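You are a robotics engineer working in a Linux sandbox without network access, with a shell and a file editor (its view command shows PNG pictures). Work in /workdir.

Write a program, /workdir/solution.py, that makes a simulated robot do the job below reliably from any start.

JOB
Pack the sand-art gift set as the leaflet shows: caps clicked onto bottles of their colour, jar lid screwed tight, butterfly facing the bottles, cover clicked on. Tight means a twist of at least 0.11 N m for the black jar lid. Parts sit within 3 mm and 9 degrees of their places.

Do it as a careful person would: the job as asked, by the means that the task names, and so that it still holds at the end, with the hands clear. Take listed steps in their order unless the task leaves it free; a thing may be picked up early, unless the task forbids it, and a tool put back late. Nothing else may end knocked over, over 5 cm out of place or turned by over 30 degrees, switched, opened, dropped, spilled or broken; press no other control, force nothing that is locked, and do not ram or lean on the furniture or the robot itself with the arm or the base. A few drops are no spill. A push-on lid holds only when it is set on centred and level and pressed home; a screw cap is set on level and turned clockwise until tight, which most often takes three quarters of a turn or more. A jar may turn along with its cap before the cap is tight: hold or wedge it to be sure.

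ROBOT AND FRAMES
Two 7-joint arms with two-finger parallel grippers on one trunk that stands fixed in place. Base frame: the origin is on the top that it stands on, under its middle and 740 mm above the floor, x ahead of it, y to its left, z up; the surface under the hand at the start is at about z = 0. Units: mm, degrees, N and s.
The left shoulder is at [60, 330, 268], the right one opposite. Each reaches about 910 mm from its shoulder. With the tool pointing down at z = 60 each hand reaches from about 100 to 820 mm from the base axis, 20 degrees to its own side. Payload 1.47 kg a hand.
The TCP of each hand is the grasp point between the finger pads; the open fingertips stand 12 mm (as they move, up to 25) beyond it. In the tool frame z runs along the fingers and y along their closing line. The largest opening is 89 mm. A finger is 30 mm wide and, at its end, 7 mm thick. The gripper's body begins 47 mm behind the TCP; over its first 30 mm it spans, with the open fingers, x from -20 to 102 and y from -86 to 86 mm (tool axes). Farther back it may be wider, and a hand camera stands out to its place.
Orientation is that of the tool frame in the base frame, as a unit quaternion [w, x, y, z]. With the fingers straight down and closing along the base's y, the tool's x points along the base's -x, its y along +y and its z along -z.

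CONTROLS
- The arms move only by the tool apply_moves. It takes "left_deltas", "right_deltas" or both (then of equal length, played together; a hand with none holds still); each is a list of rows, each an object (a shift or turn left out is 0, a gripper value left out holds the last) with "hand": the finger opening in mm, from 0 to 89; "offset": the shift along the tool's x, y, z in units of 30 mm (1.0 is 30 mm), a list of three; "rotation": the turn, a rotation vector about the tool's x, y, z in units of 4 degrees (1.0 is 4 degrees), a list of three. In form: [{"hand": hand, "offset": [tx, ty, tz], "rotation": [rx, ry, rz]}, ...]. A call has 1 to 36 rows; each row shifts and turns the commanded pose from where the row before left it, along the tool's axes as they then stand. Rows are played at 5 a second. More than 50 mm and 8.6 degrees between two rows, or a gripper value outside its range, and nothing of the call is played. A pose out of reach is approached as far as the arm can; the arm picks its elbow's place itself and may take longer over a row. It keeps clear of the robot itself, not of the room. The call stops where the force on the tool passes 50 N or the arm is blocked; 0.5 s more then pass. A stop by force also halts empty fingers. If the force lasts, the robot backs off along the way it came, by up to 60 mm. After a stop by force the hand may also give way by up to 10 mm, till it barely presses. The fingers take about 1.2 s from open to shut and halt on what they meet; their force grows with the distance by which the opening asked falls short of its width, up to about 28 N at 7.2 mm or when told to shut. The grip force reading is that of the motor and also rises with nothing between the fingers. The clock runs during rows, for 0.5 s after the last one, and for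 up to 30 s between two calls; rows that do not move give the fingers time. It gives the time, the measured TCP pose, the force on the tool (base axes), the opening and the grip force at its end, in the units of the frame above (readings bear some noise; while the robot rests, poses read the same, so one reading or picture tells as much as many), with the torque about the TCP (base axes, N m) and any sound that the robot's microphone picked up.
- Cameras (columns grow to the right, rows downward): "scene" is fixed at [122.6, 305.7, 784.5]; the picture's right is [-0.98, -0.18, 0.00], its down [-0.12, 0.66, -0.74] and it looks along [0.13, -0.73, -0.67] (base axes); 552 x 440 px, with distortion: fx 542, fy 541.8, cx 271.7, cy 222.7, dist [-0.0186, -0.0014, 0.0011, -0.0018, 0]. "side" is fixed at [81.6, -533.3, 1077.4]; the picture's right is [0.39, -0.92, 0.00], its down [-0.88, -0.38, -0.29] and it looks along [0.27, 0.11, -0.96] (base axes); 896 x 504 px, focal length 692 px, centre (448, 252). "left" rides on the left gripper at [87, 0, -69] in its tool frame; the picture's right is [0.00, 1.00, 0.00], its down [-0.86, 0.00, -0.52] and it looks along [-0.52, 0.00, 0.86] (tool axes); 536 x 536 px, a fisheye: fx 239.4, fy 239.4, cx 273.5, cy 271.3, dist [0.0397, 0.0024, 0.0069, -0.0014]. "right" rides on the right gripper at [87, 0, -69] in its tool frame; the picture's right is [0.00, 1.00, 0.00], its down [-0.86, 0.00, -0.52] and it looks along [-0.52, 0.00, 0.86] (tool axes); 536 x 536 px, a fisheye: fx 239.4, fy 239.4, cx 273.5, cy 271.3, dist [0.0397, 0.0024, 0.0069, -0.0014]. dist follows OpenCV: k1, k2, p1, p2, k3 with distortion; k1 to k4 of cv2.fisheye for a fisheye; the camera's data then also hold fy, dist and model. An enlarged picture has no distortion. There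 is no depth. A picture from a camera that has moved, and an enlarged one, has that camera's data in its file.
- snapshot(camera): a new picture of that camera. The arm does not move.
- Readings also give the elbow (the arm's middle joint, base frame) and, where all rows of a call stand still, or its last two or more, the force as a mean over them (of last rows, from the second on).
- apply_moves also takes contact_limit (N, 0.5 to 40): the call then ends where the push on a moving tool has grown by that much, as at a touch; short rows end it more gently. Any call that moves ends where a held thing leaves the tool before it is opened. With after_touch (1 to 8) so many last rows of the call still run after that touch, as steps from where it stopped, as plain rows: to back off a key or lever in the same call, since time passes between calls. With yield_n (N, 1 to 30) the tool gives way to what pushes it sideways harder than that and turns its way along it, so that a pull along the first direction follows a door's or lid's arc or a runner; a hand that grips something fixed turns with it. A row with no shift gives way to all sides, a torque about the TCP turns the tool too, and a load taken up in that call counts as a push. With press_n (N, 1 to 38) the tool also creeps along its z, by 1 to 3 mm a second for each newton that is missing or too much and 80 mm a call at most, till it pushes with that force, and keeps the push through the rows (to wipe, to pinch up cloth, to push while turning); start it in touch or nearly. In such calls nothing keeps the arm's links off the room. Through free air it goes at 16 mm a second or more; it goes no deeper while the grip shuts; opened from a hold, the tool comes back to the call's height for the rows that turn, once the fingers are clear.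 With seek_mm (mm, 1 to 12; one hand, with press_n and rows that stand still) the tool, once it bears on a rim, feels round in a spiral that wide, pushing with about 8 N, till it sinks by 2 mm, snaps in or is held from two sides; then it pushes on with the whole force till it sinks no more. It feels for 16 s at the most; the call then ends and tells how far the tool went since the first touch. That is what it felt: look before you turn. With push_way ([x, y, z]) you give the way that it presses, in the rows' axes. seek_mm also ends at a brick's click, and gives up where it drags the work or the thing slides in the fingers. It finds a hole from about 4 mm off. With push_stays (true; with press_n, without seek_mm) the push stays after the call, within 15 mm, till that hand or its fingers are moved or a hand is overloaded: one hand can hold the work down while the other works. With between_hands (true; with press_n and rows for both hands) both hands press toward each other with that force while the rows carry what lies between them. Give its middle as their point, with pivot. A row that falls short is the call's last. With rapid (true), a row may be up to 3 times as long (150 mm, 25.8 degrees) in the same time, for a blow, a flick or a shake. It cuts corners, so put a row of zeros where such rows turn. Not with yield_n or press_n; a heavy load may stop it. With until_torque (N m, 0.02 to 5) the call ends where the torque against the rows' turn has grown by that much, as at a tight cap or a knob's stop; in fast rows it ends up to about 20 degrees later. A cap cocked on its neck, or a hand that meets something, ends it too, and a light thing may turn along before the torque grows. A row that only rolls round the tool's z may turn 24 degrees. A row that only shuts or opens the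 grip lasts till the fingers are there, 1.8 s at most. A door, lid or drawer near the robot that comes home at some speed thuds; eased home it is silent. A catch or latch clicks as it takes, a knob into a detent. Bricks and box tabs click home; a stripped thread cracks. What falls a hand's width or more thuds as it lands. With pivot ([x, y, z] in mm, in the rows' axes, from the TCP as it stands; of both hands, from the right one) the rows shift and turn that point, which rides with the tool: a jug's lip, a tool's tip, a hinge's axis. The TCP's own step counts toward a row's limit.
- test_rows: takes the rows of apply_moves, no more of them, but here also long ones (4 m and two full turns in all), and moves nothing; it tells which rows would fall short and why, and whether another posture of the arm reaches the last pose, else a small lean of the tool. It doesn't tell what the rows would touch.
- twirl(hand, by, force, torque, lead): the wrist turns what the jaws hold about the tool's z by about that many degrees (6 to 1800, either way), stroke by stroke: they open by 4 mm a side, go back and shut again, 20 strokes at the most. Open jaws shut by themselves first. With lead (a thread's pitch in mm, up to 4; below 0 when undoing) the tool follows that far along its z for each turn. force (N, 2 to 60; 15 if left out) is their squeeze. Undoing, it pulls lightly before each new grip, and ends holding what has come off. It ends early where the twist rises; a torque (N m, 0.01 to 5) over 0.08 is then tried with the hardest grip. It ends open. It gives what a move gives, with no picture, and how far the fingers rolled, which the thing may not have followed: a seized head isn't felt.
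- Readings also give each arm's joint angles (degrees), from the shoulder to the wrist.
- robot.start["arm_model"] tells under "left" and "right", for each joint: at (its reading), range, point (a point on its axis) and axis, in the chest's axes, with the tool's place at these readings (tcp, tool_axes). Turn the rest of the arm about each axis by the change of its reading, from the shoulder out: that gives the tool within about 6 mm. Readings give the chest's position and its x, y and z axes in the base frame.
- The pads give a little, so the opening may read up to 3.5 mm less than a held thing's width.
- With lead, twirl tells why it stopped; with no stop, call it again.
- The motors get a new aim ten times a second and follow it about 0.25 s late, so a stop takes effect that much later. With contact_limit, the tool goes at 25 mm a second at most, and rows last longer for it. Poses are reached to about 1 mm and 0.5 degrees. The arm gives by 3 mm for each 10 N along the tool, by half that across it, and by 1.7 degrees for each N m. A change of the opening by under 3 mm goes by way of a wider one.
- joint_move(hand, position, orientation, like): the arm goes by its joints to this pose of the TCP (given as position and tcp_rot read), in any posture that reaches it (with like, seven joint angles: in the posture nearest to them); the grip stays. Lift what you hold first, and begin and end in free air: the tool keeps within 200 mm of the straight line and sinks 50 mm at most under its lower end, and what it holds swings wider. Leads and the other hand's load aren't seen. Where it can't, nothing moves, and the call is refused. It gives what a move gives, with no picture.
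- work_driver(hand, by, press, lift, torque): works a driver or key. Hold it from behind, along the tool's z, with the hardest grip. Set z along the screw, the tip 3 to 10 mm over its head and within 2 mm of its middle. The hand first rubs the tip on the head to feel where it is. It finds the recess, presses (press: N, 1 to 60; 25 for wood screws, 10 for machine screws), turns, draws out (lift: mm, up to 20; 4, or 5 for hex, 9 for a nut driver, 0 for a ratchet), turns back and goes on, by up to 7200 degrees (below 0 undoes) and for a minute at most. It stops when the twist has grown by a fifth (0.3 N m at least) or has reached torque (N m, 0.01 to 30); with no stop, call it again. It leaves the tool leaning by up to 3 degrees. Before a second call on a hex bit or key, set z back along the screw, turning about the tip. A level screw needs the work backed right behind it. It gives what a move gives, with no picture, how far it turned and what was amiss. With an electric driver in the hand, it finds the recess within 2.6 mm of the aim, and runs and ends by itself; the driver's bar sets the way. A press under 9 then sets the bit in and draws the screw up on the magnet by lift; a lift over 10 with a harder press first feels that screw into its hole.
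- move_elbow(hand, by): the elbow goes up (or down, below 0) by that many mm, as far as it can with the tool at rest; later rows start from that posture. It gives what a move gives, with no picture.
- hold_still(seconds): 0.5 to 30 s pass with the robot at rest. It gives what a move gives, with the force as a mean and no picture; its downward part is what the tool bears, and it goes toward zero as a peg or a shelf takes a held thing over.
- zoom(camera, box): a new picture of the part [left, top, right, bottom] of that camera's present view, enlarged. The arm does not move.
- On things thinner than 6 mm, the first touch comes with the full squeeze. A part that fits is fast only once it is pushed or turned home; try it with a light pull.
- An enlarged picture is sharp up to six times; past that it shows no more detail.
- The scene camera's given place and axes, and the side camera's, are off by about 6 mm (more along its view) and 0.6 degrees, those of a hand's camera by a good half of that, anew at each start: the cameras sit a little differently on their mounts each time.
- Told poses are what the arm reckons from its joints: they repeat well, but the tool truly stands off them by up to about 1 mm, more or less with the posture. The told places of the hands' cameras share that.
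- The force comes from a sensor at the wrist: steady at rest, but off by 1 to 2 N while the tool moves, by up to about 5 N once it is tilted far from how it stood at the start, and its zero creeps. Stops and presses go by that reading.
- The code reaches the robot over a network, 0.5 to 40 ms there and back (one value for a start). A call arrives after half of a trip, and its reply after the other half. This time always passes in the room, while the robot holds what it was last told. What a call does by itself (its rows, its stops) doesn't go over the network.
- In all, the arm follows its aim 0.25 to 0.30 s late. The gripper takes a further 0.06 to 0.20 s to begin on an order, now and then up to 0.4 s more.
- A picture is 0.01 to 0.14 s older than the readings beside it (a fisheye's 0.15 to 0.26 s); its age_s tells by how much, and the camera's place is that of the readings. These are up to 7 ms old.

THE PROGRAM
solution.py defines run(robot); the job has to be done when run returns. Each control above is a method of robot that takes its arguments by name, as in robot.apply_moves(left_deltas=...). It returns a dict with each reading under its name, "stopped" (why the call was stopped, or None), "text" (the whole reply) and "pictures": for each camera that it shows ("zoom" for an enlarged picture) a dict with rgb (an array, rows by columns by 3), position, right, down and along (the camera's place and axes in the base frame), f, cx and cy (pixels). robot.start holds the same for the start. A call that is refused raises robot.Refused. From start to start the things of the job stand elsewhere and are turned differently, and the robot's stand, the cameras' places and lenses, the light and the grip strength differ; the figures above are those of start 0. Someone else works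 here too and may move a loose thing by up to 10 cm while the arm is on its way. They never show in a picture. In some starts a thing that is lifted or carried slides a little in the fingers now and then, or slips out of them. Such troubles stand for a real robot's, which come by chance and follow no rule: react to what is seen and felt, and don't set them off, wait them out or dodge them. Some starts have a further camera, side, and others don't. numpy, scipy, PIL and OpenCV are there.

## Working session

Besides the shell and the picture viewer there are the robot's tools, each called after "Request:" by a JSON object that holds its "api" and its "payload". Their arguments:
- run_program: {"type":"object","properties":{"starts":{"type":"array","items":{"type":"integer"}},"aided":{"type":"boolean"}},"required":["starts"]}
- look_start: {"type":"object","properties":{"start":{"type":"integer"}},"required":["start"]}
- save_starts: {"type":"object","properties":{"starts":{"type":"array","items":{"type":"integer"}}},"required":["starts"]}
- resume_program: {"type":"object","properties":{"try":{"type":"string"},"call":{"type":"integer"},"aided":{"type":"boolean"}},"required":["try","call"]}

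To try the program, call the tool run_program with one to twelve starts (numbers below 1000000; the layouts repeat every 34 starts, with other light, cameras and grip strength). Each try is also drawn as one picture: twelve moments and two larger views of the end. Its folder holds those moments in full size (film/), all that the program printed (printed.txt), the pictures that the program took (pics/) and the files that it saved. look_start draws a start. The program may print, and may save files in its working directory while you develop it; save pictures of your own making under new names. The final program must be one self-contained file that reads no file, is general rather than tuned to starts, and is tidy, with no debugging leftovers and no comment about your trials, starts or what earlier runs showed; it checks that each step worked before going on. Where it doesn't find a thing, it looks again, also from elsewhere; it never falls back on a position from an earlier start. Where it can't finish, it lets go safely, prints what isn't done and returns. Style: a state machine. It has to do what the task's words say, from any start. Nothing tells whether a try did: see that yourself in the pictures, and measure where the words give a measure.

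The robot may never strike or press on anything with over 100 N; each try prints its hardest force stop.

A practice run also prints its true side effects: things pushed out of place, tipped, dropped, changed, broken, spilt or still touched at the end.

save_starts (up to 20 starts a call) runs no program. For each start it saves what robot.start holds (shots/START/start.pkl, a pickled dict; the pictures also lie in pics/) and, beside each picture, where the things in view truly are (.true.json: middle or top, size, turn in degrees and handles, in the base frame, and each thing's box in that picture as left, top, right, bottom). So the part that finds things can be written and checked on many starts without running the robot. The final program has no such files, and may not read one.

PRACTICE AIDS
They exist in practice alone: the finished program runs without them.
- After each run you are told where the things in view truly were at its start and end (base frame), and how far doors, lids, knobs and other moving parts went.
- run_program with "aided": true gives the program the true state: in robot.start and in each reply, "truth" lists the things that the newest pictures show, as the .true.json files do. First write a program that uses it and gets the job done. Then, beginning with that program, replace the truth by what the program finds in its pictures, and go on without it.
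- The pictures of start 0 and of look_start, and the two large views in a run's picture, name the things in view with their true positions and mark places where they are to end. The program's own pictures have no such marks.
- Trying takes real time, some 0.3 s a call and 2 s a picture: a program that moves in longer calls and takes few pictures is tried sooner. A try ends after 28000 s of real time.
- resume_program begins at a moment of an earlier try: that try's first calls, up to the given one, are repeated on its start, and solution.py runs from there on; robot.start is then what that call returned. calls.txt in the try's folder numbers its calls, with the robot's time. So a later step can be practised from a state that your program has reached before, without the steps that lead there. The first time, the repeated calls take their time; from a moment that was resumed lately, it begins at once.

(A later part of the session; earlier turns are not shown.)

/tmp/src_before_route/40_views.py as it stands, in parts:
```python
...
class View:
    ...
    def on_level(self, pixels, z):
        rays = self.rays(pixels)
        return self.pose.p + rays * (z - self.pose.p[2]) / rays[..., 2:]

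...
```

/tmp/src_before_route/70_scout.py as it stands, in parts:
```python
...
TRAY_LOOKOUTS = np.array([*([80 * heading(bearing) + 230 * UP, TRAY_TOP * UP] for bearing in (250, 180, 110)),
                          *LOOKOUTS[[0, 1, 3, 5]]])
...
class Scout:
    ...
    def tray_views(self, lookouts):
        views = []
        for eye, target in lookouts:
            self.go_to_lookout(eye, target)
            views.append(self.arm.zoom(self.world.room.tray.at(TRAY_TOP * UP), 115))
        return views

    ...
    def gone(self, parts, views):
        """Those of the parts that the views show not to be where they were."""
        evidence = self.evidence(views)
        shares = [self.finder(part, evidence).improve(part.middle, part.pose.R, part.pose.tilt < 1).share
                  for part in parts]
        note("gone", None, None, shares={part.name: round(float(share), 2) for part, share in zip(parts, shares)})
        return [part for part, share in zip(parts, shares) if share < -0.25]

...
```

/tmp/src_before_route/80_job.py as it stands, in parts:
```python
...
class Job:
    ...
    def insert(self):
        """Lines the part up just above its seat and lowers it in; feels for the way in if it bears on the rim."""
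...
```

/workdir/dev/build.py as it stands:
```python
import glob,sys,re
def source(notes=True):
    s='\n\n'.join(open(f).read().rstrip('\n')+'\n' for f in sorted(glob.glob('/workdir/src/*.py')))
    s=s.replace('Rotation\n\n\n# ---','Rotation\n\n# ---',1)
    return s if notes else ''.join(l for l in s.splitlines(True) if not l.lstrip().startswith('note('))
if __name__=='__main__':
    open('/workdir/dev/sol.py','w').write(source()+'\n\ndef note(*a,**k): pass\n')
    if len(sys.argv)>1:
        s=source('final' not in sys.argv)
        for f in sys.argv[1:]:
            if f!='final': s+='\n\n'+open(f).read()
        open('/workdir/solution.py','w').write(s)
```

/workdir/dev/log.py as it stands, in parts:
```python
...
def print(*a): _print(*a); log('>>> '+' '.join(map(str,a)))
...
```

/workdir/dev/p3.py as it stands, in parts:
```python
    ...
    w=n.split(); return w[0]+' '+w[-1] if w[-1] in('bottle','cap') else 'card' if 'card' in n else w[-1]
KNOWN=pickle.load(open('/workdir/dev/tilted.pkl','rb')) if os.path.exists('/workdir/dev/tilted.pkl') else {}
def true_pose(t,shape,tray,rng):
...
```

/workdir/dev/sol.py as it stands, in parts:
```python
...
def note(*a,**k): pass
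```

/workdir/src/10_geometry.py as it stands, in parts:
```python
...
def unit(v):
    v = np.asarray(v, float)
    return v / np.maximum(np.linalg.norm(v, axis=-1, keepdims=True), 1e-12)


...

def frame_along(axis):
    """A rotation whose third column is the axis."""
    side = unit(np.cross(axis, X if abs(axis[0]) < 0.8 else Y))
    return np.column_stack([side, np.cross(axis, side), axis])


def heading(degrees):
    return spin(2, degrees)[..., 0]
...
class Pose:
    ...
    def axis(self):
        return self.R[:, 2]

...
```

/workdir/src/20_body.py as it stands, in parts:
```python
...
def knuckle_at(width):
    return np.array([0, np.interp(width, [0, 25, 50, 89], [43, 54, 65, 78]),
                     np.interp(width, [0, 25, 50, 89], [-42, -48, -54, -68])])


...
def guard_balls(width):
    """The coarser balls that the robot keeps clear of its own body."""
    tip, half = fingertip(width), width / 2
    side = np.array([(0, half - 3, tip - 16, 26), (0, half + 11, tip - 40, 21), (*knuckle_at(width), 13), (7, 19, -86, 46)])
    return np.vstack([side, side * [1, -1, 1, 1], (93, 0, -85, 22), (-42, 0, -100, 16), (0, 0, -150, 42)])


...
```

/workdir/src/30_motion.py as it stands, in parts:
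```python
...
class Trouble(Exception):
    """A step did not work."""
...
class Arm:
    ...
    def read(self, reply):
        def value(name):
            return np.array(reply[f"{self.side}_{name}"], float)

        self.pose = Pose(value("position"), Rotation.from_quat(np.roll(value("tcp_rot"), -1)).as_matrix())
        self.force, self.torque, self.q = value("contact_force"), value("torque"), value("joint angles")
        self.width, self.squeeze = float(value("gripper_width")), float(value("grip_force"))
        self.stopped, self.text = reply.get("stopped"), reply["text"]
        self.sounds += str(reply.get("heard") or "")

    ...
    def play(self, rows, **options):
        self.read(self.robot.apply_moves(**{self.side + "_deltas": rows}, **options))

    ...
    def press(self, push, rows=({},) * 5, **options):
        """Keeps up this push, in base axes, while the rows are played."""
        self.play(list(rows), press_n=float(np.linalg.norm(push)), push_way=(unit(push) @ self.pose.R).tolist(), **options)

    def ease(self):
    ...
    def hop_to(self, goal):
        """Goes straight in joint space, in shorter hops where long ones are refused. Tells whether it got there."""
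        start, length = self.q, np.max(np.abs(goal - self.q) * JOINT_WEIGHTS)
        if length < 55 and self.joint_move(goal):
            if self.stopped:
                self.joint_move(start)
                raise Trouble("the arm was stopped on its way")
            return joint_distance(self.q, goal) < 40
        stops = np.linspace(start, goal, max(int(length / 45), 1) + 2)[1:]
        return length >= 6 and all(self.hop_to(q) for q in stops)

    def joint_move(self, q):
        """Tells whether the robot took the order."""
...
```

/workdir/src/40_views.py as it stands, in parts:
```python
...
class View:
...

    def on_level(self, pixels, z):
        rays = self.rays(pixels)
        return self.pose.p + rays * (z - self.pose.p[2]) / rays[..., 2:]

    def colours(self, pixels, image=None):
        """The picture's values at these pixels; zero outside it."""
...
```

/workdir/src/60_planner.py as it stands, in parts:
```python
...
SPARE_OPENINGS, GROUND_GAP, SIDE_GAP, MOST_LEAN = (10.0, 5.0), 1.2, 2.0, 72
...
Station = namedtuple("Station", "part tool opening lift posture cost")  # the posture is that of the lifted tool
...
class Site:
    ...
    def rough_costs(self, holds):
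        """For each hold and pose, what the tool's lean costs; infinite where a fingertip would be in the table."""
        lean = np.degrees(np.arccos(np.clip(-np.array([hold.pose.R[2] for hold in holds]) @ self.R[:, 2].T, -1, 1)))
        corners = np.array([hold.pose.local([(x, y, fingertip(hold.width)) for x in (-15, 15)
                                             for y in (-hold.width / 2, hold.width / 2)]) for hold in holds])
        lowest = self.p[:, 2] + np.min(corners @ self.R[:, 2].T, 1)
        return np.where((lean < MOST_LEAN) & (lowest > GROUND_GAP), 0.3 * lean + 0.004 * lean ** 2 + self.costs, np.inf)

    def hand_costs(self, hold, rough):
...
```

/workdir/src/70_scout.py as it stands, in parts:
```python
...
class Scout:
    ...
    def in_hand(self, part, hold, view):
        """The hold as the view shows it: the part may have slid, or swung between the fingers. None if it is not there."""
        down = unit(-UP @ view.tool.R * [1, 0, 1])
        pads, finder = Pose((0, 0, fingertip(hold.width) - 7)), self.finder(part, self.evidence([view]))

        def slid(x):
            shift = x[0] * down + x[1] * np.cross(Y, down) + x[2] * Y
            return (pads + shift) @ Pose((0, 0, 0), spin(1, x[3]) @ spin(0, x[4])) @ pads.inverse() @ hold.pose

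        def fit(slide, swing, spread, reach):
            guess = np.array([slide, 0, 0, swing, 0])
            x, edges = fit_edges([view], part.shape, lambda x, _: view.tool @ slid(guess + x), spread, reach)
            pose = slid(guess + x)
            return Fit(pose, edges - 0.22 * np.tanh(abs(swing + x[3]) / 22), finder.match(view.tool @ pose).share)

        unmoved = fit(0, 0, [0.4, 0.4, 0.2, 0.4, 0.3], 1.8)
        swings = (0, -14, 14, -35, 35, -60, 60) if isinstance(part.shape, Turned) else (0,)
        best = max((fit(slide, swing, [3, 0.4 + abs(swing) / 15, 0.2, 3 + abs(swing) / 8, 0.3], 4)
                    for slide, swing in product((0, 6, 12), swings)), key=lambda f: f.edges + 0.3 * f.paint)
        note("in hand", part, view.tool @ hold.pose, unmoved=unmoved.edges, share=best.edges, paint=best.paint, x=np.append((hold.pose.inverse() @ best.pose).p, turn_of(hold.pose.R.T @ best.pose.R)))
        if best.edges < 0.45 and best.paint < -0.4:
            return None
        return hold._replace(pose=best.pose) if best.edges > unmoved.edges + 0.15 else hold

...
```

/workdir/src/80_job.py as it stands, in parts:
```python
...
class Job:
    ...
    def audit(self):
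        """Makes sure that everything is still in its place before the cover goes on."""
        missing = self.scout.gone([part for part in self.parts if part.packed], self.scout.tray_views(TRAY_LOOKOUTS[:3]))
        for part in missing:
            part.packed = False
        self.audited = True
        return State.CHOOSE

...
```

```bash
cd /workdir && grep -n -E "frame_along|on_level|squeeze" dev/log.py dev/ck.py dev/p3.py; python3 - <<'E'
import sys
sys.path.insert(0,'/workdir/dev')
from tools_sub import *
def rep(f,a,b):
    s=open(f).read(); assert s.count(a)==1,(f,a,s.count(a)); open(f,'w').write(s.replace(a,b))
rep('src/10_geometry.py','''def frame_along(axis):
    """A rotation whose third column is the axis."""
    side = unit(np.cross(axis, X if abs(axis[0]) < 0.8 else Y))
    return np.column_stack([side, np.cross(axis, side), axis])


''','')
rep('src/40_views.py','''    def on_level(self, pixels, z):
        rays = self.rays(pixels)
        return self.pose.p + rays * (z - self.pose.p[2]) / rays[..., 2:]

''','')
rep('src/30_motion.py','''        self.width, self.squeeze = float(value("gripper_width")), float(value("grip_force"))
        self.stopped, self.text = reply.get("stopped"), reply["text"]
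''','''        self.width, self.stopped, self.text = float(value("gripper_width")), reply.get("stopped"), reply["text"]
''')
rep('src/30_motion.py','''            if self.stopped:
                self.joint_move(start)
                raise Trouble("the arm was stopped on its way")
''','''            if self.stopped:
                trouble = Trouble(f"the arm was stopped on its way ({self.stopped})")
                self.joint_move(start)
                raise trouble
''')
rep('src/20_body.py','''    side = np.array([(0, half - 3, tip - 16, 26), (0, half + 11, tip - 40, 21), (*knuckle_at(width), 13), (7, 19, -86, 46)])
''','''    side = np.array([(0, half - 3, tip - 16, 26), (0, half + 11, tip - 40, 21),
                     (*knuckle_at(width), 13), (7, 19, -86, 46)])
''')
rep('src/30_motion.py','''        self.play(list(rows), press_n=float(np.linalg.norm(push)), push_way=(unit(push) @ self.pose.R).tolist(), **options)
''','''        way = unit(push) @ self.pose.R
        self.play(list(rows), press_n=float(np.linalg.norm(push)), push_way=way.tolist(), **options)
''')
rep('src/60_planner.py','''        return np.where((lean < MOST_LEAN) & (lowest > GROUND_GAP), 0.3 * lean + 0.004 * lean ** 2 + self.costs, np.inf)
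''','''        possible = (lean < MOST_LEAN) & (lowest > GROUND_GAP)
        return np.where(possible, 0.3 * lean + 0.004 * lean ** 2 + self.costs, np.inf)
''') if False else None
rep('src/70_scout.py','''"""The hold as the view shows it: the part may have slid, or swung between the fingers. None if it is not there."""''','''"""The hold as the view shows it, for the part may have slid or swung. None if it is not there."""''')
rep('src/80_job.py','''        missing = self.scout.gone([part for part in self.parts if part.packed], self.scout.tray_views(TRAY_LOOKOUTS[:3]))
        for part in missing:
''','''        views = self.scout.tray_views(TRAY_LOOKOUTS[:3])
        for part in self.scout.gone([part for part in self.parts if part.packed], views):
''')
E
python3 dev/build.py final; awk 'length>120 {print FNR": "$0}' solution.py; grep -n "__import__\|^import\|^from" solution.py
```

```text
1322:         return Station(self.poses[i], tool, hold.width + self.spare, lift, posture, cost + 2 * np.clip(cost - 60, 0, 50))
2:from collections import namedtuple
3:from enum import Enum
4:from functools import cached_property, lru_cache
5:from itertools import product
7:import cv2
8:import numpy as np
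9:from scipy import ndimage
10:from scipy.optimize import milp
11:from scipy.sparse.csgraph import dijkstra
12:from scipy.spatial.transform import Rotation
```

```bash
cd /workdir && python3 - <<'E'
def rep(f,a,b):
    s=open(f).read(); assert s.count(a)==1,(f,a,s.count(a)); open(f,'w').write(s.replace(a,b))
rep('src/60_planner.py','''        return Station(self.poses[i], tool, hold.width + self.spare, lift, posture, cost + 2 * np.clip(cost - 60, 0, 50))
''','''        cost += 2 * np.clip(cost - 60, 0, 50)
        return Station(self.poses[i], tool, hold.width + self.spare, lift, posture, cost)
''')
E
python3 dev/build.py final; awk 'length>120 {print FNR": "$0}' solution.py; python3 -c "
import importlib.util,time
t=time.time()
s=importlib.util.spec_from_file_location('s','/workdir/solution.py'); m=importlib.util.module_from_spec(s); s.loader.exec_module(m); print('ok',time.time()-t)"; grep -c "note(" solution.py; cp solution.py dev/final_v1.py
```

```text
ok 0.5245664119720459
0
```

Request:
{"api": "run_program", "payload": {"starts": [1000,1001,1002,1003,1004,1005,1006,1007,1008,1009,1010,1011]}}

```text
start 1000: the program ran to its end; ended at 1152 s after 830 calls; force stops 0; side effects: none; picture: runs/043_start1000/film.png
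truly, at the start (base frame, mm): red sand bottle middle [358.0, -390.0, 39.0], turned 83.0 degrees; yellow sand bottle middle [398.0, -449.0, 39.0], turned 12.0 degrees; green sand bottle middle [124.0, -516.0, 27.0], turned 108.0 degrees; blue sand bottle middle [124.0, -460.0, 14.0], turned -93.0 degrees; pink sand bottle middle [263.0, -376.0, 39.0], turned 175.0 degrees; glitter jar middle [213.0, -310.0, 33.0], turned 136.0 degrees; orange funnel middle [148.0, -133.0, 22.0], turned -137.0 degrees; stick tube middle [263.0, 104.0, 46.0], turned -9.0 degrees; teal brush middle [221.0, -225.0, 47.0], turned -90.0 degrees; butterfly card pack middle [221.0, 45.0, 51.0], turned -90.0 degrees; red nozzle cap middle [399.0, -385.0, 25.0], turned 7.0 degrees; yellow nozzle cap middle [205.0, -117.0, 25.0], turned 96.0 degrees; green nozzle cap middle [247.0, -177.0, 25.0], turned 38.0 degrees; blue nozzle cap middle [140.0, -274.0, 13.0], turned -70.0 degrees; pink nozzle cap middle [398.0, -524.0, 25.0], turned 8.0 degrees; black jar lid middle [281.0, -500.0, 18.0], turned -90.0 degrees
truly, at the end (base frame, mm): red sand bottle middle [387.0, -138.0, 45.0], turned 140.0 degrees; yellow sand bottle middle [387.0, -174.0, 45.0], turned 118.0 degrees; green sand bottle middle [387.0, -212.0, 45.0], turned 30.0 degrees; blue sand bottle middle [385.0, -250.0, 45.0], turned -162.0 degrees; pink sand bottle middle [387.0, -289.0, 45.0], turned -106.0 degrees; glitter jar middle [213.0, -310.0, 33.0], turned 136.0 degrees; orange funnel middle [148.0, -133.0, 22.0], turned -137.0 degrees; stick tube middle [263.0, 104.0, 46.0], turned -9.0 degrees; teal brush middle [221.0, -225.0, 47.0], turned -90.0 degrees; butterfly card pack middle [221.0, 45.0, 51.0], turned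 -90.0 degrees; red nozzle cap middle [387.0, -138.0, 75.0], turned 72.0 degrees; yellow nozzle cap middle [387.0, -174.0, 75.0], turned 89.0 degrees; green nozzle cap middle [387.0, -212.0, 75.0], turned 23.0 degrees; blue nozzle cap middle [140.0, -274.0, 13.0], turned -70.0 degrees; pink nozzle cap middle [398.0, -524.0, 25.0], turned 8.0 degrees; black jar lid middle [281.0, -500.0, 18.0], turned -90.0 degrees
TAKE, blue cap: the fingers met something on their way down
TAKE, blue cap: the fingers met something on their way down
APPROACH, blue cap: the arm does not get there
TAKE, blue cap: the fingers met something on their way down
APPROACH, blue cap: the arm does not get there
TAKE, blue cap: the fingers met something on their way down
APPROACH, blue cap: the arm does not get there
TAKE, blue cap: the fingers met something on their way down
Not done: blue cap, pink cap, jar, lid, funnel, tube, brush, card, cover

start 1001: the program ran to its end; ended at 1120 s after 868 calls; force stops 0; side effects: none; picture: runs/043_start1001/film.png
truly, at the start (base frame, mm): red sand bottle middle [451.0, -598.0, 39.0], turned -132.0 degrees; yellow sand bottle middle [453.0, -529.0, 39.0], turned 99.0 degrees; green sand bottle middle [559.0, -564.0, 14.0], turned -87.0 degrees; blue sand bottle middle [375.0, -491.0, 39.0], turned 53.0 degrees; pink sand bottle middle [271.0, -489.0, 39.0], turned -153.0 degrees; glitter jar middle [277.0, -625.0, 33.0], turned 38.0 degrees; orange funnel middle [187.0, -297.0, 22.0], turned 95.0 degrees; stick tube middle [277.0, -559.0, 46.0], turned -10.0 degrees; teal brush middle [271.0, -325.0, 47.0], turned -90.0 degrees; butterfly card pack middle [271.0, -55.0, 51.0], turned -90.0 degrees; red nozzle cap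 middle [276.0, -427.0, 25.0], turned -142.0 degrees; yellow nozzle cap middle [183.0, -249.0, 13.0], turned 104.0 degrees; green nozzle cap middle [409.0, -546.0, 25.0], turned 141.0 degrees; blue nozzle cap middle [193.0, -631.0, 13.0], turned -86.0 degrees; pink nozzle cap middle [431.0, -471.0, 25.0], turned -72.0 degrees; black jar lid middle [160.0, -472.0, 6.0], turned -98.0 degrees
truly, at the end (base frame, mm): red sand bottle middle [437.0, -236.0, 45.0], turned -124.0 degrees; yellow sand bottle middle [437.0, -275.0, 45.0], turned -136.0 degrees; green sand bottle middle [437.0, -312.0, 45.0], turned 86.0 degrees; blue sand bottle middle [437.0, -351.0, 45.0], turned 175.0 degrees; pink sand bottle middle [437.0, -389.0, 45.0], turned 159.0 degrees; glitter jar middle [378.0, -242.0, 39.0], turned -11.0 degrees; orange funnel middle [376.0, -302.0, 42.0], turned 10.0 degrees; stick tube middle [377.0, -350.0, 52.0], turned -57.0 degrees; teal brush middle [376.0, -390.0, 53.0], turned -152.0 degrees; butterfly card pack middle [473.0, -313.0, 57.0], turned -90.0 degrees; red nozzle cap middle [437.0, -236.0, 75.0], turned -68.0 degrees; yellow nozzle cap middle [437.0, -275.0, 75.0], turned 127.0 degrees; green nozzle cap middle [437.0, -312.0, 75.0], turned 89.0 degrees; blue nozzle cap middle [437.0, -351.0, 75.0], turned -141.0 degrees; pink nozzle cap middle [437.0, -389.0, 75.0], turned -112.0 degrees; black jar lid middle [378.0, -242.0, 58.0], turned 32.0 degrees
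APPROACH, blue cap: the jar is no longer there
The gift set is packed.

start 1002: the program ran to its end; ended at 1016 s after 799 calls; force stops 0; side effects: none; picture: runs/043_start1002/film.png
truly, at the start (base frame, mm): red sand bottle middle [394.0, -489.0, 39.0], turned -8.0 degrees; yellow sand bottle middle [481.0, -525.0, 39.0], turned -146.0 degrees; green sand bottle middle [394.0, -422.0, 39.0], turned -112.0 degrees; blue sand bottle middle [231.0, -213.0, 39.0], turned -67.0 degrees; pink sand bottle middle [278.0, -278.0, 39.0], turned -105.0 degrees; glitter jar middle [473.0, -414.0, 33.0], turned -93.0 degrees; orange funnel middle [195.0, 60.0, 22.0], turned 71.0 degrees; stick tube middle [321.0, -436.0, 46.0], turned 161.0 degrees; teal brush middle [271.0, -225.0, 47.0], turned -90.0 degrees; butterfly card pack middle [271.0, 45.0, 51.0], turned -90.0 degrees; red nozzle cap middle [294.0, -521.0, 25.0], turned 8.0 degrees; yellow nozzle cap middle [281.0, -56.0, 25.0], turned 46.0 degrees; green nozzle cap middle [188.0, -437.0, 13.0], turned -29.0 degrees; blue nozzle cap middle [191.0, -379.0, 16.0], turned 77.0 degrees; pink nozzle cap middle [216.0, -306.0, 25.0], turned 166.0 degrees; black jar lid middle [549.0, -457.0, 6.0], turned -77.0 degrees
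truly, at the end (base frame, mm): red sand bottle middle [437.0, -136.0, 45.0], turned -107.0 degrees; yellow sand bottle middle [437.0, -174.0, 45.0], turned 46.0 degrees; green sand bottle middle [436.0, -212.0, 45.0], turned 6.0 degrees; blue sand bottle middle [437.0, -251.0, 45.0], turned 16.0 degrees; pink sand bottle middle [437.0, -288.0, 45.0], turned -63.0 degrees; glitter jar middle [377.0, -141.0, 39.0], turned -58.0 degrees; orange funnel middle [377.0, -203.0, 42.0], turned 90.0 degrees; stick tube middle [376.0, -251.0, 52.0], turned -96.0 degrees; teal brush middle [376.0, -290.0, 53.0], turned -38.0 degrees; butterfly card pack middle [474.0, -212.0, 57.0], turned -90.0 degrees; red nozzle cap middle [437.0, -136.0, 75.0], turned 16.0 degrees; yellow nozzle cap middle [437.0, -174.0, 75.0], turned 79.0 degrees; green nozzle cap middle [436.0, -212.0, 75.0], turned 97.0 degrees; blue nozzle cap middle [437.0, -251.0, 75.0], turned -126.0 degrees; pink nozzle cap middle [437.0, -288.0, 75.0], turned -152.0 degrees; black jar lid middle [377.0, -141.0, 58.0], turned 18.0 degrees
The gift set is packed.

start 1003: the program ran to its end; ended at 1300 s after 977 calls; force stops 0; side effects: none; picture: runs/043_start1003/film.png
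truly, at the start (base frame, mm): red sand bottle middle [163.0, -497.0, 14.0], turned -97.0 degrees; yellow sand bottle middle [281.0, -446.0, 39.0], turned -113.0 degrees; green sand bottle middle [321.0, -350.0, 39.0], turned -117.0 degrees; blue sand bottle middle [410.0, -507.0, 39.0], turned 95.0 degrees; pink sand bottle middle [311.0, -500.0, 39.0], turned 88.0 degrees; glitter jar middle [497.0, -378.0, 33.0], turned 54.0 degrees; orange funnel middle [184.0, 73.0, 14.0], turned 84.0 degrees; stick tube middle [167.0, -190.0, 34.0], turned 151.0 degrees; teal brush middle [271.0, -225.0, 47.0], turned -90.0 degrees; butterfly card pack middle [271.0, 45.0, 51.0], turned -90.0 degrees; red nozzle cap middle [332.0, -449.0, 25.0], turned -55.0 degrees; yellow nozzle cap middle [189.0, -414.0, 13.0], turned 146.0 degrees; green nozzle cap middle [303.0, -298.0, 25.0], turned -126.0 degrees; blue nozzle cap middle [353.0, -525.0, 25.0], turned -105.0 degrees; pink nozzle cap middle [430.0, -461.0, 25.0], turned 22.0 degrees; black jar lid middle [573.0, -488.0, 6.0], turned -1.0 degrees
truly, at the end (base frame, mm): red sand bottle middle [437.0, -135.0, 45.0], turned -10.0 degrees; yellow sand bottle middle [437.0, -175.0, 45.0], turned -117.0 degrees; green sand bottle middle [437.0, -212.0, 45.0], turned -28.0 degrees; blue sand bottle middle [437.0, -250.0, 45.0], turned 98.0 degrees; pink sand bottle middle [437.0, -289.0, 45.0], turned 99.0 degrees; glitter jar middle [377.0, -142.0, 39.0], turned 103.0 degrees; orange funnel middle [375.0, -202.0, 42.0], turned 72.0 degrees; stick tube middle [376.0, -250.0, 52.0], turned -174.0 degrees; teal brush middle [375.0, -291.0, 53.0], turned -30.0 degrees; butterfly card pack middle [473.0, -212.0, 57.0],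 turned -90.0 degrees; red nozzle cap middle [437.0, -135.0, 75.0], turned 55.0 degrees; yellow nozzle cap middle [437.0, -175.0, 75.0], turned -107.0 degrees; green nozzle cap middle [437.0, -212.0, 75.0], turned -51.0 degrees; blue nozzle cap middle [437.0, -250.0, 75.0], turned -101.0 degrees; pink nozzle cap middle [437.0, -289.0, 75.0], turned 30.0 degrees; black jar lid middle [377.0, -142.0, 58.0], turned 146.0 degrees
CARRY, red bottle: the arm was stopped on its way (stopped (right hand): the held thing left the tool; the commanded pose is now the measured one)
APPROACH, yellow bottle: no longer there
TAKE, cover: it slipped out of the fingers
TAKE, cover: it slipped out of the fingers
The gift set is packed.

start 1004: the program ran to its end; ended at 1473 s after 1013 calls; force stops 0; side effects: none; picture: runs/043_start1004/film.png
truly, at the start (base frame, mm): red sand bottle middle [229.0, -300.0, 39.0], turned 65.0 degrees; yellow sand bottle middle [435.0, -355.0, 39.0], turned -34.0 degrees; green sand bottle middle [465.0, -456.0, 39.0], turned -81.0 degrees; blue sand bottle middle [367.0, -514.0, 39.0], turned 34.0 degrees; pink sand bottle middle [180.0, -413.0, 27.0], turned -156.0 degrees; glitter jar middle [541.0, -482.0, 21.0], turned -173.0 degrees; orange funnel middle [193.0, -222.0, 14.0], turned -35.0 degrees; stick tube middle [376.0, -418.0, 46.0], turned -113.0 degrees; teal brush middle [271.0, -225.0, 47.0], turned -90.0 degrees; butterfly card pack middle [271.0, 45.0, 51.0], turned -90.0 degrees; red nozzle cap middle [163.0, -463.0, 13.0], turned 177.0 degrees; yellow nozzle cap middle [318.0, -75.0, 25.0], turned 117.0 degrees; green nozzle cap middle [250.0, -385.0, 25.0], turned 134.0 degrees; blue nozzle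 cap middle [184.0, -143.0, 13.0], turned 178.0 degrees; pink nozzle cap middle [182.0, -502.0, 13.0], turned 180.0 degrees; black jar lid middle [290.0, -509.0, 18.0], turned 46.0 degrees
truly, at the end (base frame, mm): red sand bottle middle [437.0, -137.0, 45.0], turned 1.0 degrees; yellow sand bottle middle [437.0, -174.0, 45.0], turned 79.0 degrees; green sand bottle middle [437.0, -212.0, 45.0], turned 33.0 degrees; blue sand bottle middle [437.0, -250.0, 45.0], turned 30.0 degrees; pink sand bottle middle [436.0, -288.0, 45.0], turned -79.0 degrees; glitter jar middle [377.0, -143.0, 39.0], turned -134.0 degrees; orange funnel middle [376.0, -204.0, 42.0], turned -150.0 degrees; stick tube middle [376.0, -252.0, 52.0], turned 26.0 degrees; teal brush middle [376.0, -292.0, 53.0], turned -44.0 degrees; butterfly card pack middle [473.0, -214.0, 57.0], turned -90.0 degrees; red nozzle cap middle [437.0, -137.0, 75.0], turned -84.0 degrees; yellow nozzle cap middle [437.0, -174.0, 75.0], turned -155.0 degrees; green nozzle cap middle [437.0, -212.0, 75.0], turned -133.0 degrees; blue nozzle cap middle [437.0, -250.0, 75.0], turned -123.0 degrees; pink nozzle cap middle [436.0, -288.0, 75.0], turned 96.0 degrees; black jar lid middle [377.0, -143.0, 58.0], turned 146.0 degrees
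INSERT, yellow cap: it does not go in
INSERT, yellow cap: it does not go in
INSERT, pink cap: it does not go in
The card has slid in the fingers.
The cover has slid in the fingers.
The gift set is packed.

start 1005: the program ran to its end; ended at 1068 s after 838 calls; force stops 0; side effects: none; picture: runs/043_start1005/film.png
truly, at the start (base frame, mm): red sand bottle middle [228.0, -355.0, 39.0], turned 134.0 degrees; yellow sand bottle middle [550.0, -482.0, 27.0], turned 11.0 degrees; green sand bottle middle [225.0, -531.0, 39.0], turned -14.0 degrees; blue sand bottle middle [176.0, -328.0, 27.0], turned 178.0 degrees; pink sand bottle middle [274.0, -451.0, 39.0], turned 89.0 degrees; glitter jar middle [218.0, -440.0, 33.0], turned 33.0 degrees; orange funnel middle [172.0, 33.0, 14.0], turned 71.0 degrees; stick tube middle [302.0, -192.0, 46.0], turned 165.0 degrees; teal brush middle [271.0, -225.0, 47.0], turned -90.0 degrees; butterfly card pack middle [271.0, 45.0, 51.0], turned -90.0 degrees; red nozzle cap middle [307.0, -259.0, 25.0], turned -118.0 degrees; yellow nozzle cap middle [539.0, -437.0, 13.0], turned -37.0 degrees; green nozzle cap middle [233.0, -169.0, 25.0], turned -127.0 degrees; blue nozzle cap middle [249.0, -299.0, 25.0], turned -141.0 degrees; pink nozzle cap middle [406.0, -426.0, 25.0], turned -26.0 degrees; black jar lid middle [130.0, -232.0, 6.0], turned -162.0 degrees
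truly, at the end (base frame, mm): red sand bottle middle [436.0, -137.0, 45.0], turned 84.0 degrees; yellow sand bottle middle [436.0, -174.0, 45.0], turned -156.0 degrees; green sand bottle middle [436.0, -212.0, 45.0], turned -133.0 degrees; blue sand bottle middle [436.0, -251.0, 45.0], turned 98.0 degrees; pink sand bottle middle [436.0, -289.0, 45.0], turned -175.0 degrees; glitter jar middle [377.0, -141.0, 39.0], turned 143.0 degrees; orange funnel middle [376.0, -203.0, 42.0], turned -150.0 degrees; stick tube middle [376.0, -250.0, 52.0], turned -146.0 degrees; teal brush middle [375.0, -291.0, 53.0], turned -48.0 degrees; butterfly card pack middle [472.0, -212.0, 57.0], turned -90.0 degrees; red nozzle cap middle [436.0, -137.0, 75.0], turned -176.0 degrees; yellow nozzle cap middle [436.0, -174.0, 75.0], turned 155.0 degrees; green nozzle cap middle [436.0, -212.0, 75.0], turned 107.0 degrees; blue nozzle cap middle [436.0, -251.0, 75.0], turned -56.0 degrees; pink nozzle cap middle [436.0, -289.0, 75.0], turned 37.0 degrees; black jar lid middle [377.0, -141.0, 58.0], turned -58.0 degrees
TAKE, yellow cap: the fingers met something on their way down
APPROACH, green cap: no longer there
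The gift set is packed.

start 1006: the program ran to its end; ended at 936 s after 742 calls; force stops 0; side effects: none; picture: runs/043_start1006/film.png
truly, at the start (base frame, mm): red sand bottle middle [333.0, -510.0, 39.0], turned -145.0 degrees; yellow sand bottle middle [550.0, -581.0, 27.0], turned -176.0 degrees; green sand bottle middle [300.0, -582.0, 39.0], turned 43.0 degrees; blue sand bottle middle [235.0, -443.0, 39.0], turned -52.0 degrees; pink sand bottle middle [161.0, -447.0, 27.0], turned 133.0 degrees; glitter jar middle [371.0, -612.0, 33.0], turned -54.0 degrees; orange funnel middle [188.0, -327.0, 22.0], turned 51.0 degrees; stick tube middle [374.0, -465.0, 46.0], turned 151.0 degrees; teal brush middle [271.0, -325.0, 47.0], turned -90.0 degrees; butterfly card pack middle [271.0, -55.0, 51.0], turned -90.0 degrees; red nozzle cap middle [227.0, -539.0, 25.0], turned -46.0 degrees; yellow nozzle cap middle [265.0, -371.0, 25.0], turned 64.0 degrees; green nozzle cap middle [512.0, -595.0, 25.0], turned -179.0 degrees; blue nozzle cap middle [170.0, -162.0, 13.0], turned -3.0 degrees; pink nozzle cap middle [171.0, -570.0, 13.0], turned -107.0 degrees; black jar lid middle [66.0, -519.0, 6.0], turned 3.0 degrees
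truly, at the end (base frame, mm): red sand bottle middle [437.0, -237.0, 45.0], turned -126.0 degrees; yellow sand bottle middle [437.0, -276.0, 45.0], turned 44.0 degrees; green sand bottle middle [438.0, -313.0, 45.0], turned -69.0 degrees; blue sand bottle middle [437.0, -351.0, 45.0], turned 49.0 degrees; pink sand bottle middle [437.0, -389.0, 45.0], turned -109.0 degrees; glitter jar middle [378.0, -242.0, 39.0], turned -169.0 degrees; orange funnel middle [377.0, -304.0, 42.0], turned -18.0 degrees; stick tube middle [377.0, -352.0, 52.0], turned 129.0 degrees; teal brush middle [377.0, -391.0, 53.0], turned -156.0 degrees; butterfly card pack middle [474.0, -314.0, 57.0], turned -90.0 degrees; red nozzle cap middle [437.0, -237.0, 75.0], turned 75.0 degrees; yellow nozzle cap middle [437.0, -276.0, 75.0], turned -164.0 degrees; green nozzle cap middle [438.0, -313.0, 75.0], turned -164.0 degrees; blue nozzle cap middle [437.0, -351.0, 75.0], turned -153.0 degrees; pink nozzle cap middle [437.0, -389.0, 75.0], turned -168.0 degrees; black jar lid middle [378.0, -242.0, 58.0], turned -170.0 degrees
The gift set is packed.

start 1007: the program ran to its end; ended at 916 s after 734 calls; force stops 0; side effects: none; picture: runs/043_start1007/film.png
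truly, at the start (base frame, mm): red sand bottle middle [217.0, -473.0, 39.0], turned 13.0 degrees; yellow sand bottle middle [280.0, -659.0, 39.0], turned 88.0 degrees; green sand bottle middle [423.0, -617.0, 39.0], turned -91.0 degrees; blue sand bottle middle [170.0, -514.0, 27.0], turned -169.0 degrees; pink sand bottle middle [183.0, -599.0, 27.0], turned 178.0 degrees; glitter jar middle [567.0, -695.0, 21.0], turned 27.0 degrees; orange funnel middle [220.0, -314.0, 34.0], turned 21.0 degrees; stick tube middle [283.0, -474.0, 46.0], turned -163.0 degrees; teal brush middle [271.0, -425.0, 47.0], turned -90.0 degrees; butterfly card pack middle [271.0, -155.0, 51.0], turned -90.0 degrees; red nozzle cap middle [395.0, -698.0, 25.0], turned -143.0 degrees; yellow nozzle cap middle [237.0, -529.0, 25.0], turned -48.0 degrees; green nozzle cap middle [422.0, -567.0, 25.0], turned 166.0 degrees; blue nozzle cap middle [234.0, -422.0, 25.0], turned -177.0 degrees; pink nozzle cap middle [173.0, -688.0, 13.0], turned -14.0 degrees; black jar lid middle [313.0, -576.0, 18.0], turned 8.0 degrees
truly, at the end (base frame, mm): red sand bottle middle [436.0, -337.0, 45.0], turned 93.0 degrees; yellow sand bottle middle [437.0, -376.0, 45.0], turned -11.0 degrees; green sand bottle middle [437.0, -414.0, 45.0], turned -114.0 degrees; blue sand bottle middle [437.0, -451.0, 45.0], turned -50.0 degrees; pink sand bottle middle [437.0, -489.0, 45.0], turned 178.0 degrees; glitter jar middle [378.0, -344.0, 39.0], turned -171.0 degrees; orange funnel middle [377.0, -403.0, 42.0], turned -49.0 degrees; stick tube middle [377.0, -451.0, 52.0], turned 150.0 degrees; teal brush middle [377.0, -491.0, 53.0], turned -140.0 degrees; butterfly card pack middle [473.0, -413.0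, 57.0], turned -90.0 degrees; red nozzle cap middle [436.0, -337.0, 75.0], turned 78.0 degrees; yellow nozzle cap middle [437.0, -376.0, 75.0], turned -61.0 degrees; green nozzle cap middle [437.0, -414.0, 75.0], turned 138.0 degrees; blue nozzle cap middle [437.0, -451.0, 75.0], turned 104.0 degrees; pink nozzle cap middle [437.0, -489.0, 75.0], turned 8.0 degrees; black jar lid middle [378.0, -344.0, 58.0], turned 167.0 degrees
The gift set is packed.

start 1008: the program ran to its end; ended at 1081 s after 846 calls; force stops 0; side effects: none; picture: runs/043_start1008/film.png
truly, at the start (base frame, mm): red sand bottle middle [179.0, -388.0, 14.0], turned 90.0 degrees; yellow sand bottle middle [375.0, -546.0, 39.0], turned 23.0 degrees; green sand bottle middle [312.0, -555.0, 39.0], turned -88.0 degrees; blue sand bottle middle [229.0, -301.0, 39.0], turned 94.0 degrees; pink sand bottle middle [305.0, -629.0, 39.0], turned -130.0 degrees; glitter jar middle [177.0, -459.0, 21.0], turned 126.0 degrees; orange funnel middle [197.0, -80.0, 22.0], turned -41.0 degrees; stick tube middle [217.0, -580.0, 46.0], turned 102.0 degrees; teal brush middle [271.0, -325.0, 47.0], turned -90.0 degrees; butterfly card pack middle [271.0, -55.0, 51.0], turned -90.0 degrees; red nozzle cap middle [179.0, -529.0, 13.0], turned -38.0 degrees; yellow nozzle cap middle [529.0, -543.0, 13.0], turned -36.0 degrees; green nozzle cap middle [425.0, -503.0, 25.0], turned -152.0 degrees; blue nozzle cap middle [225.0, -207.0, 25.0], turned 128.0 degrees; pink nozzle cap middle [300.0, -412.0, 25.0], turned -29.0 degrees; black jar lid middle [74.0, -572.0, 6.0], turned 56.0 degrees
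truly, at the end (base frame, mm): red sand bottle middle [436.0, -236.0, 45.0], turned 78.0 degrees; yellow sand bottle middle [437.0, -274.0, 45.0], turned 112.0 degrees; green sand bottle middle [437.0, -313.0, 45.0], turned -130.0 degrees; blue sand bottle middle [437.0, -351.0, 45.0], turned 164.0 degrees; pink sand bottle middle [437.0, -388.0, 45.0], turned 127.0 degrees; glitter jar middle [377.0, -242.0, 39.0], turned 93.0 degrees; orange funnel middle [377.0, -302.0, 42.0], turned -48.0 degrees; stick tube middle [376.0, -350.0, 52.0], turned 56.0 degrees; teal brush middle [376.0, -390.0, 53.0], turned -150.0 degrees; butterfly card pack middle [473.0, -313.0, 57.0], turned -90.0 degrees; red nozzle cap middle [436.0, -236.0, 75.0], turned -72.0 degrees; yellow nozzle cap middle [437.0, -274.0, 75.0], turned 48.0 degrees; green nozzle cap middle [437.0, -313.0, 75.0], turned -29.0 degrees; blue nozzle cap middle [437.0, -351.0, 75.0], turned 12.0 degrees; pink nozzle cap middle [437.0, -388.0, 75.0], turned -96.0 degrees; black jar lid middle [377.0, -242.0, 58.0], turned -126.0 degrees
INSPECT, pink bottle: not where it was seen
TAKE, yellow cap: the fingers met something on their way down
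The gift set is packed.

start 1009: the program ran to its end; ended at 946 s after 737 calls; force stops 0; side effects: none; picture: runs/043_start1009/film.png
truly, at the start (base frame, mm): red sand bottle middle [425.0, -583.0, 39.0], turned 39.0 degrees; yellow sand bottle middle [347.0, -691.0, 39.0], turned -69.0 degrees; green sand bottle middle [489.0, -567.0, 39.0], turned -154.0 degrees; blue sand bottle middle [571.0, -652.0, 27.0], turned -115.0 degrees; pink sand bottle middle [216.0, -641.0, 39.0], turned 40.0 degrees; glitter jar middle [484.0, -645.0, 33.0], turned 158.0 degrees; orange funnel middle [193.0, -300.0, 22.0], turned 9.0 degrees; stick tube middle [163.0, -483.0, 34.0], turned -124.0 degrees; teal brush middle [271.0, -425.0, 47.0], turned -90.0 degrees; butterfly card pack middle [271.0, -155.0, 51.0], turned -90.0 degrees; red nozzle cap middle [541.0, -702.0, 13.0], turned -35.0 degrees; yellow nozzle cap middle [185.0, -586.0, 13.0], turned 93.0 degrees; green nozzle cap middle [221.0, -513.0, 25.0], turned -24.0 degrees; blue nozzle cap middle [173.0, -378.0, 13.0], turned -63.0 degrees; pink nozzle cap middle [277.0, -596.0, 25.0], turned 155.0 degrees; black jar lid middle [102.0, -669.0, 6.0], turned -176.0 degrees
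truly, at the end (base frame, mm): red sand bottle middle [437.0, -338.0, 45.0], turned 27.0 degrees; yellow sand bottle middle [437.0, -376.0, 45.0], turned 159.0 degrees; green sand bottle middle [437.0, -413.0, 45.0], turned 166.0 degrees; blue sand bottle middle [438.0, -452.0, 45.0], turned 76.0 degrees; pink sand bottle middle [437.0, -490.0, 45.0], turned 19.0 degrees; glitter jar middle [378.0, -345.0, 39.0], turned 144.0 degrees; orange funnel middle [378.0, -404.0, 42.0], turned -82.0 degrees; stick tube middle [376.0, -451.0, 52.0], turned -159.0 degrees; teal brush middle [376.0, -492.0, 53.0], turned -136.0 degrees; butterfly card pack middle [474.0, -415.0, 57.0], turned -90.0 degrees; red nozzle cap middle [437.0, -338.0, 75.0], turned 156.0 degrees; yellow nozzle cap middle [437.0, -376.0, 75.0], turned 7.0 degrees; green nozzle cap middle [437.0, -413.0, 75.0], turned -66.0 degrees; blue nozzle cap middle [438.0, -452.0, 75.0], turned -130.0 degrees; pink nozzle cap middle [437.0, -490.0, 75.0], turned 125.0 degrees; black jar lid middle [378.0, -345.0, 58.0], turned -45.0 degrees
The gift set is packed.

start 1010: the program ran to its end; ended at 1027 s after 742 calls; force stops 0; side effects: none; picture: runs/043_start1010/film.png
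truly, at the start (base frame, mm): red sand bottle middle [164.0, -468.0, 27.0], turned 123.0 degrees; yellow sand bottle middle [569.0, -515.0, 27.0], turned 152.0 degrees; green sand bottle middle [248.0, -549.0, 39.0], turned 164.0 degrees; blue sand bottle middle [370.0, -555.0, 39.0], turned -138.0 degrees; pink sand bottle middle [431.0, -559.0, 39.0], turned 86.0 degrees; glitter jar middle [497.0, -555.0, 33.0], turned -56.0 degrees; orange funnel middle [220.0, -130.0, 34.0], turned 111.0 degrees; stick tube middle [294.0, -399.0, 46.0], turned 68.0 degrees; teal brush middle [271.0, -275.0, 47.0], turned -90.0 degrees; butterfly card pack middle [271.0, -5.0, 51.0], turned -90.0 degrees; red nozzle cap middle [411.0, -497.0, 25.0], turned 43.0 degrees; yellow nozzle cap middle [215.0, -252.0, 25.0], turned -177.0 degrees; green nozzle cap middle [288.0, -442.0, 25.0], turned -81.0 degrees; blue nozzle cap middle [307.0, -229.0, 25.0], turned 108.0 degrees; pink nozzle cap middle [310.0, -543.0, 25.0], turned -85.0 degrees; black jar lid middle [146.0, -253.0, 6.0], turned -103.0 degrees
truly, at the end (base frame, mm): red sand bottle middle [437.0, -186.0, 45.0], turned 131.0 degrees; yellow sand bottle middle [437.0, -224.0, 45.0], turned -2.0 degrees; green sand bottle middle [438.0, -263.0, 45.0], turned 173.0 degrees; blue sand bottle middle [437.0, -301.0, 45.0], turned 90.0 degrees; pink sand bottle middle [437.0, -339.0, 45.0], turned -55.0 degrees; glitter jar middle [378.0, -194.0, 39.0], turned -155.0 degrees; orange funnel middle [220.0, -130.0, 34.0], turned 111.0 degrees; stick tube middle [294.0, -399.0, 46.0], turned 68.0 degrees; teal brush middle [271.0, -275.0, 47.0], turned -90.0 degrees; butterfly card pack middle [271.0, -5.0, 51.0],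 turned -90.0 degrees; red nozzle cap middle [437.0, -186.0, 75.0], turned 167.0 degrees; yellow nozzle cap middle [437.0, -224.0, 75.0], turned -90.0 degrees; green nozzle cap middle [438.0, -263.0, 75.0], turned 54.0 degrees; blue nozzle cap middle [437.0, -301.0, 75.0], turned -166.0 degrees; pink nozzle cap middle [437.0, -339.0, 75.0], turned -69.0 degrees; black jar lid middle [83.0, -274.0, 6.0], turned -97.0 degrees
TAKE, lid: the fingers did not close on it
PLAN, lid: no way to take it
PLAN, lid: no way to take it
PLAN, lid: no way to take it
PLAN, lid: no way to take it
PLAN, lid: no way to take it
PLAN, lid: no way to take it
PLAN, lid: no way to take it
Not done: lid, funnel, tube, brush, card, cover

start 1011: the program ran to its end; ended at 937 s after 750 calls; force stops 0; side effects: none; picture: runs/043_start1011/film.png
truly, at the start (base frame, mm): red sand bottle middle [465.0, -653.0, 39.0], turned -122.0 degrees; yellow sand bottle middle [253.0, -673.0, 39.0], turned -109.0 degrees; green sand bottle middle [192.0, -363.0, 27.0], turned 169.0 degrees; blue sand bottle middle [535.0, -698.0, 27.0], turned -13.0 degrees; pink sand bottle middle [301.0, -612.0, 39.0], turned -100.0 degrees; glitter jar middle [479.0, -716.0, 33.0], turned -161.0 degrees; orange funnel middle [208.0, -176.0, 34.0], turned 43.0 degrees; stick tube middle [247.0, -519.0, 46.0], turned -116.0 degrees; teal brush middle [271.0, -425.0, 47.0], turned -90.0 degrees; butterfly card pack middle [271.0, -155.0, 51.0], turned -90.0 degrees; red nozzle cap middle [433.0, -582.0, 25.0], turned 60.0 degrees; yellow nozzle cap middle [208.0, -472.0, 25.0], turned -65.0 degrees; green nozzle cap middle [483.0, -575.0, 25.0], turned 164.0 degrees; blue nozzle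 cap middle [297.0, -563.0, 25.0], turned -116.0 degrees; pink nozzle cap middle [216.0, -411.0, 25.0], turned -173.0 degrees; black jar lid middle [131.0, -633.0, 6.0], turned 149.0 degrees
truly, at the end (base frame, mm): red sand bottle middle [437.0, -338.0, 45.0], turned -120.0 degrees; yellow sand bottle middle [437.0, -376.0, 45.0], turned 165.0 degrees; green sand bottle middle [437.0, -413.0, 45.0], turned -113.0 degrees; blue sand bottle middle [437.0, -451.0, 45.0], turned -27.0 degrees; pink sand bottle middle [438.0, -489.0, 45.0], turned -146.0 degrees; glitter jar middle [378.0, -344.0, 39.0], turned 32.0 degrees; orange funnel middle [377.0, -403.0, 42.0], turned -62.0 degrees; stick tube middle [377.0, -451.0, 52.0], turned -164.0 degrees; teal brush middle [377.0, -490.0, 53.0], turned -138.0 degrees; butterfly card pack middle [472.0, -414.0, 57.0], turned -90.0 degrees; red nozzle cap middle [437.0, -338.0, 75.0], turned 26.0 degrees; yellow nozzle cap middle [437.0, -376.0, 75.0], turned -126.0 degrees; green nozzle cap middle [437.0, -413.0, 75.0], turned 134.0 degrees; blue nozzle cap middle [437.0, -451.0, 75.0], turned -162.0 degrees; pink nozzle cap middle [438.0, -489.0, 75.0], turned -90.0 degrees; black jar lid middle [378.0, -344.0, 58.0], turned -38.0 degrees
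The gift set is packed.
```

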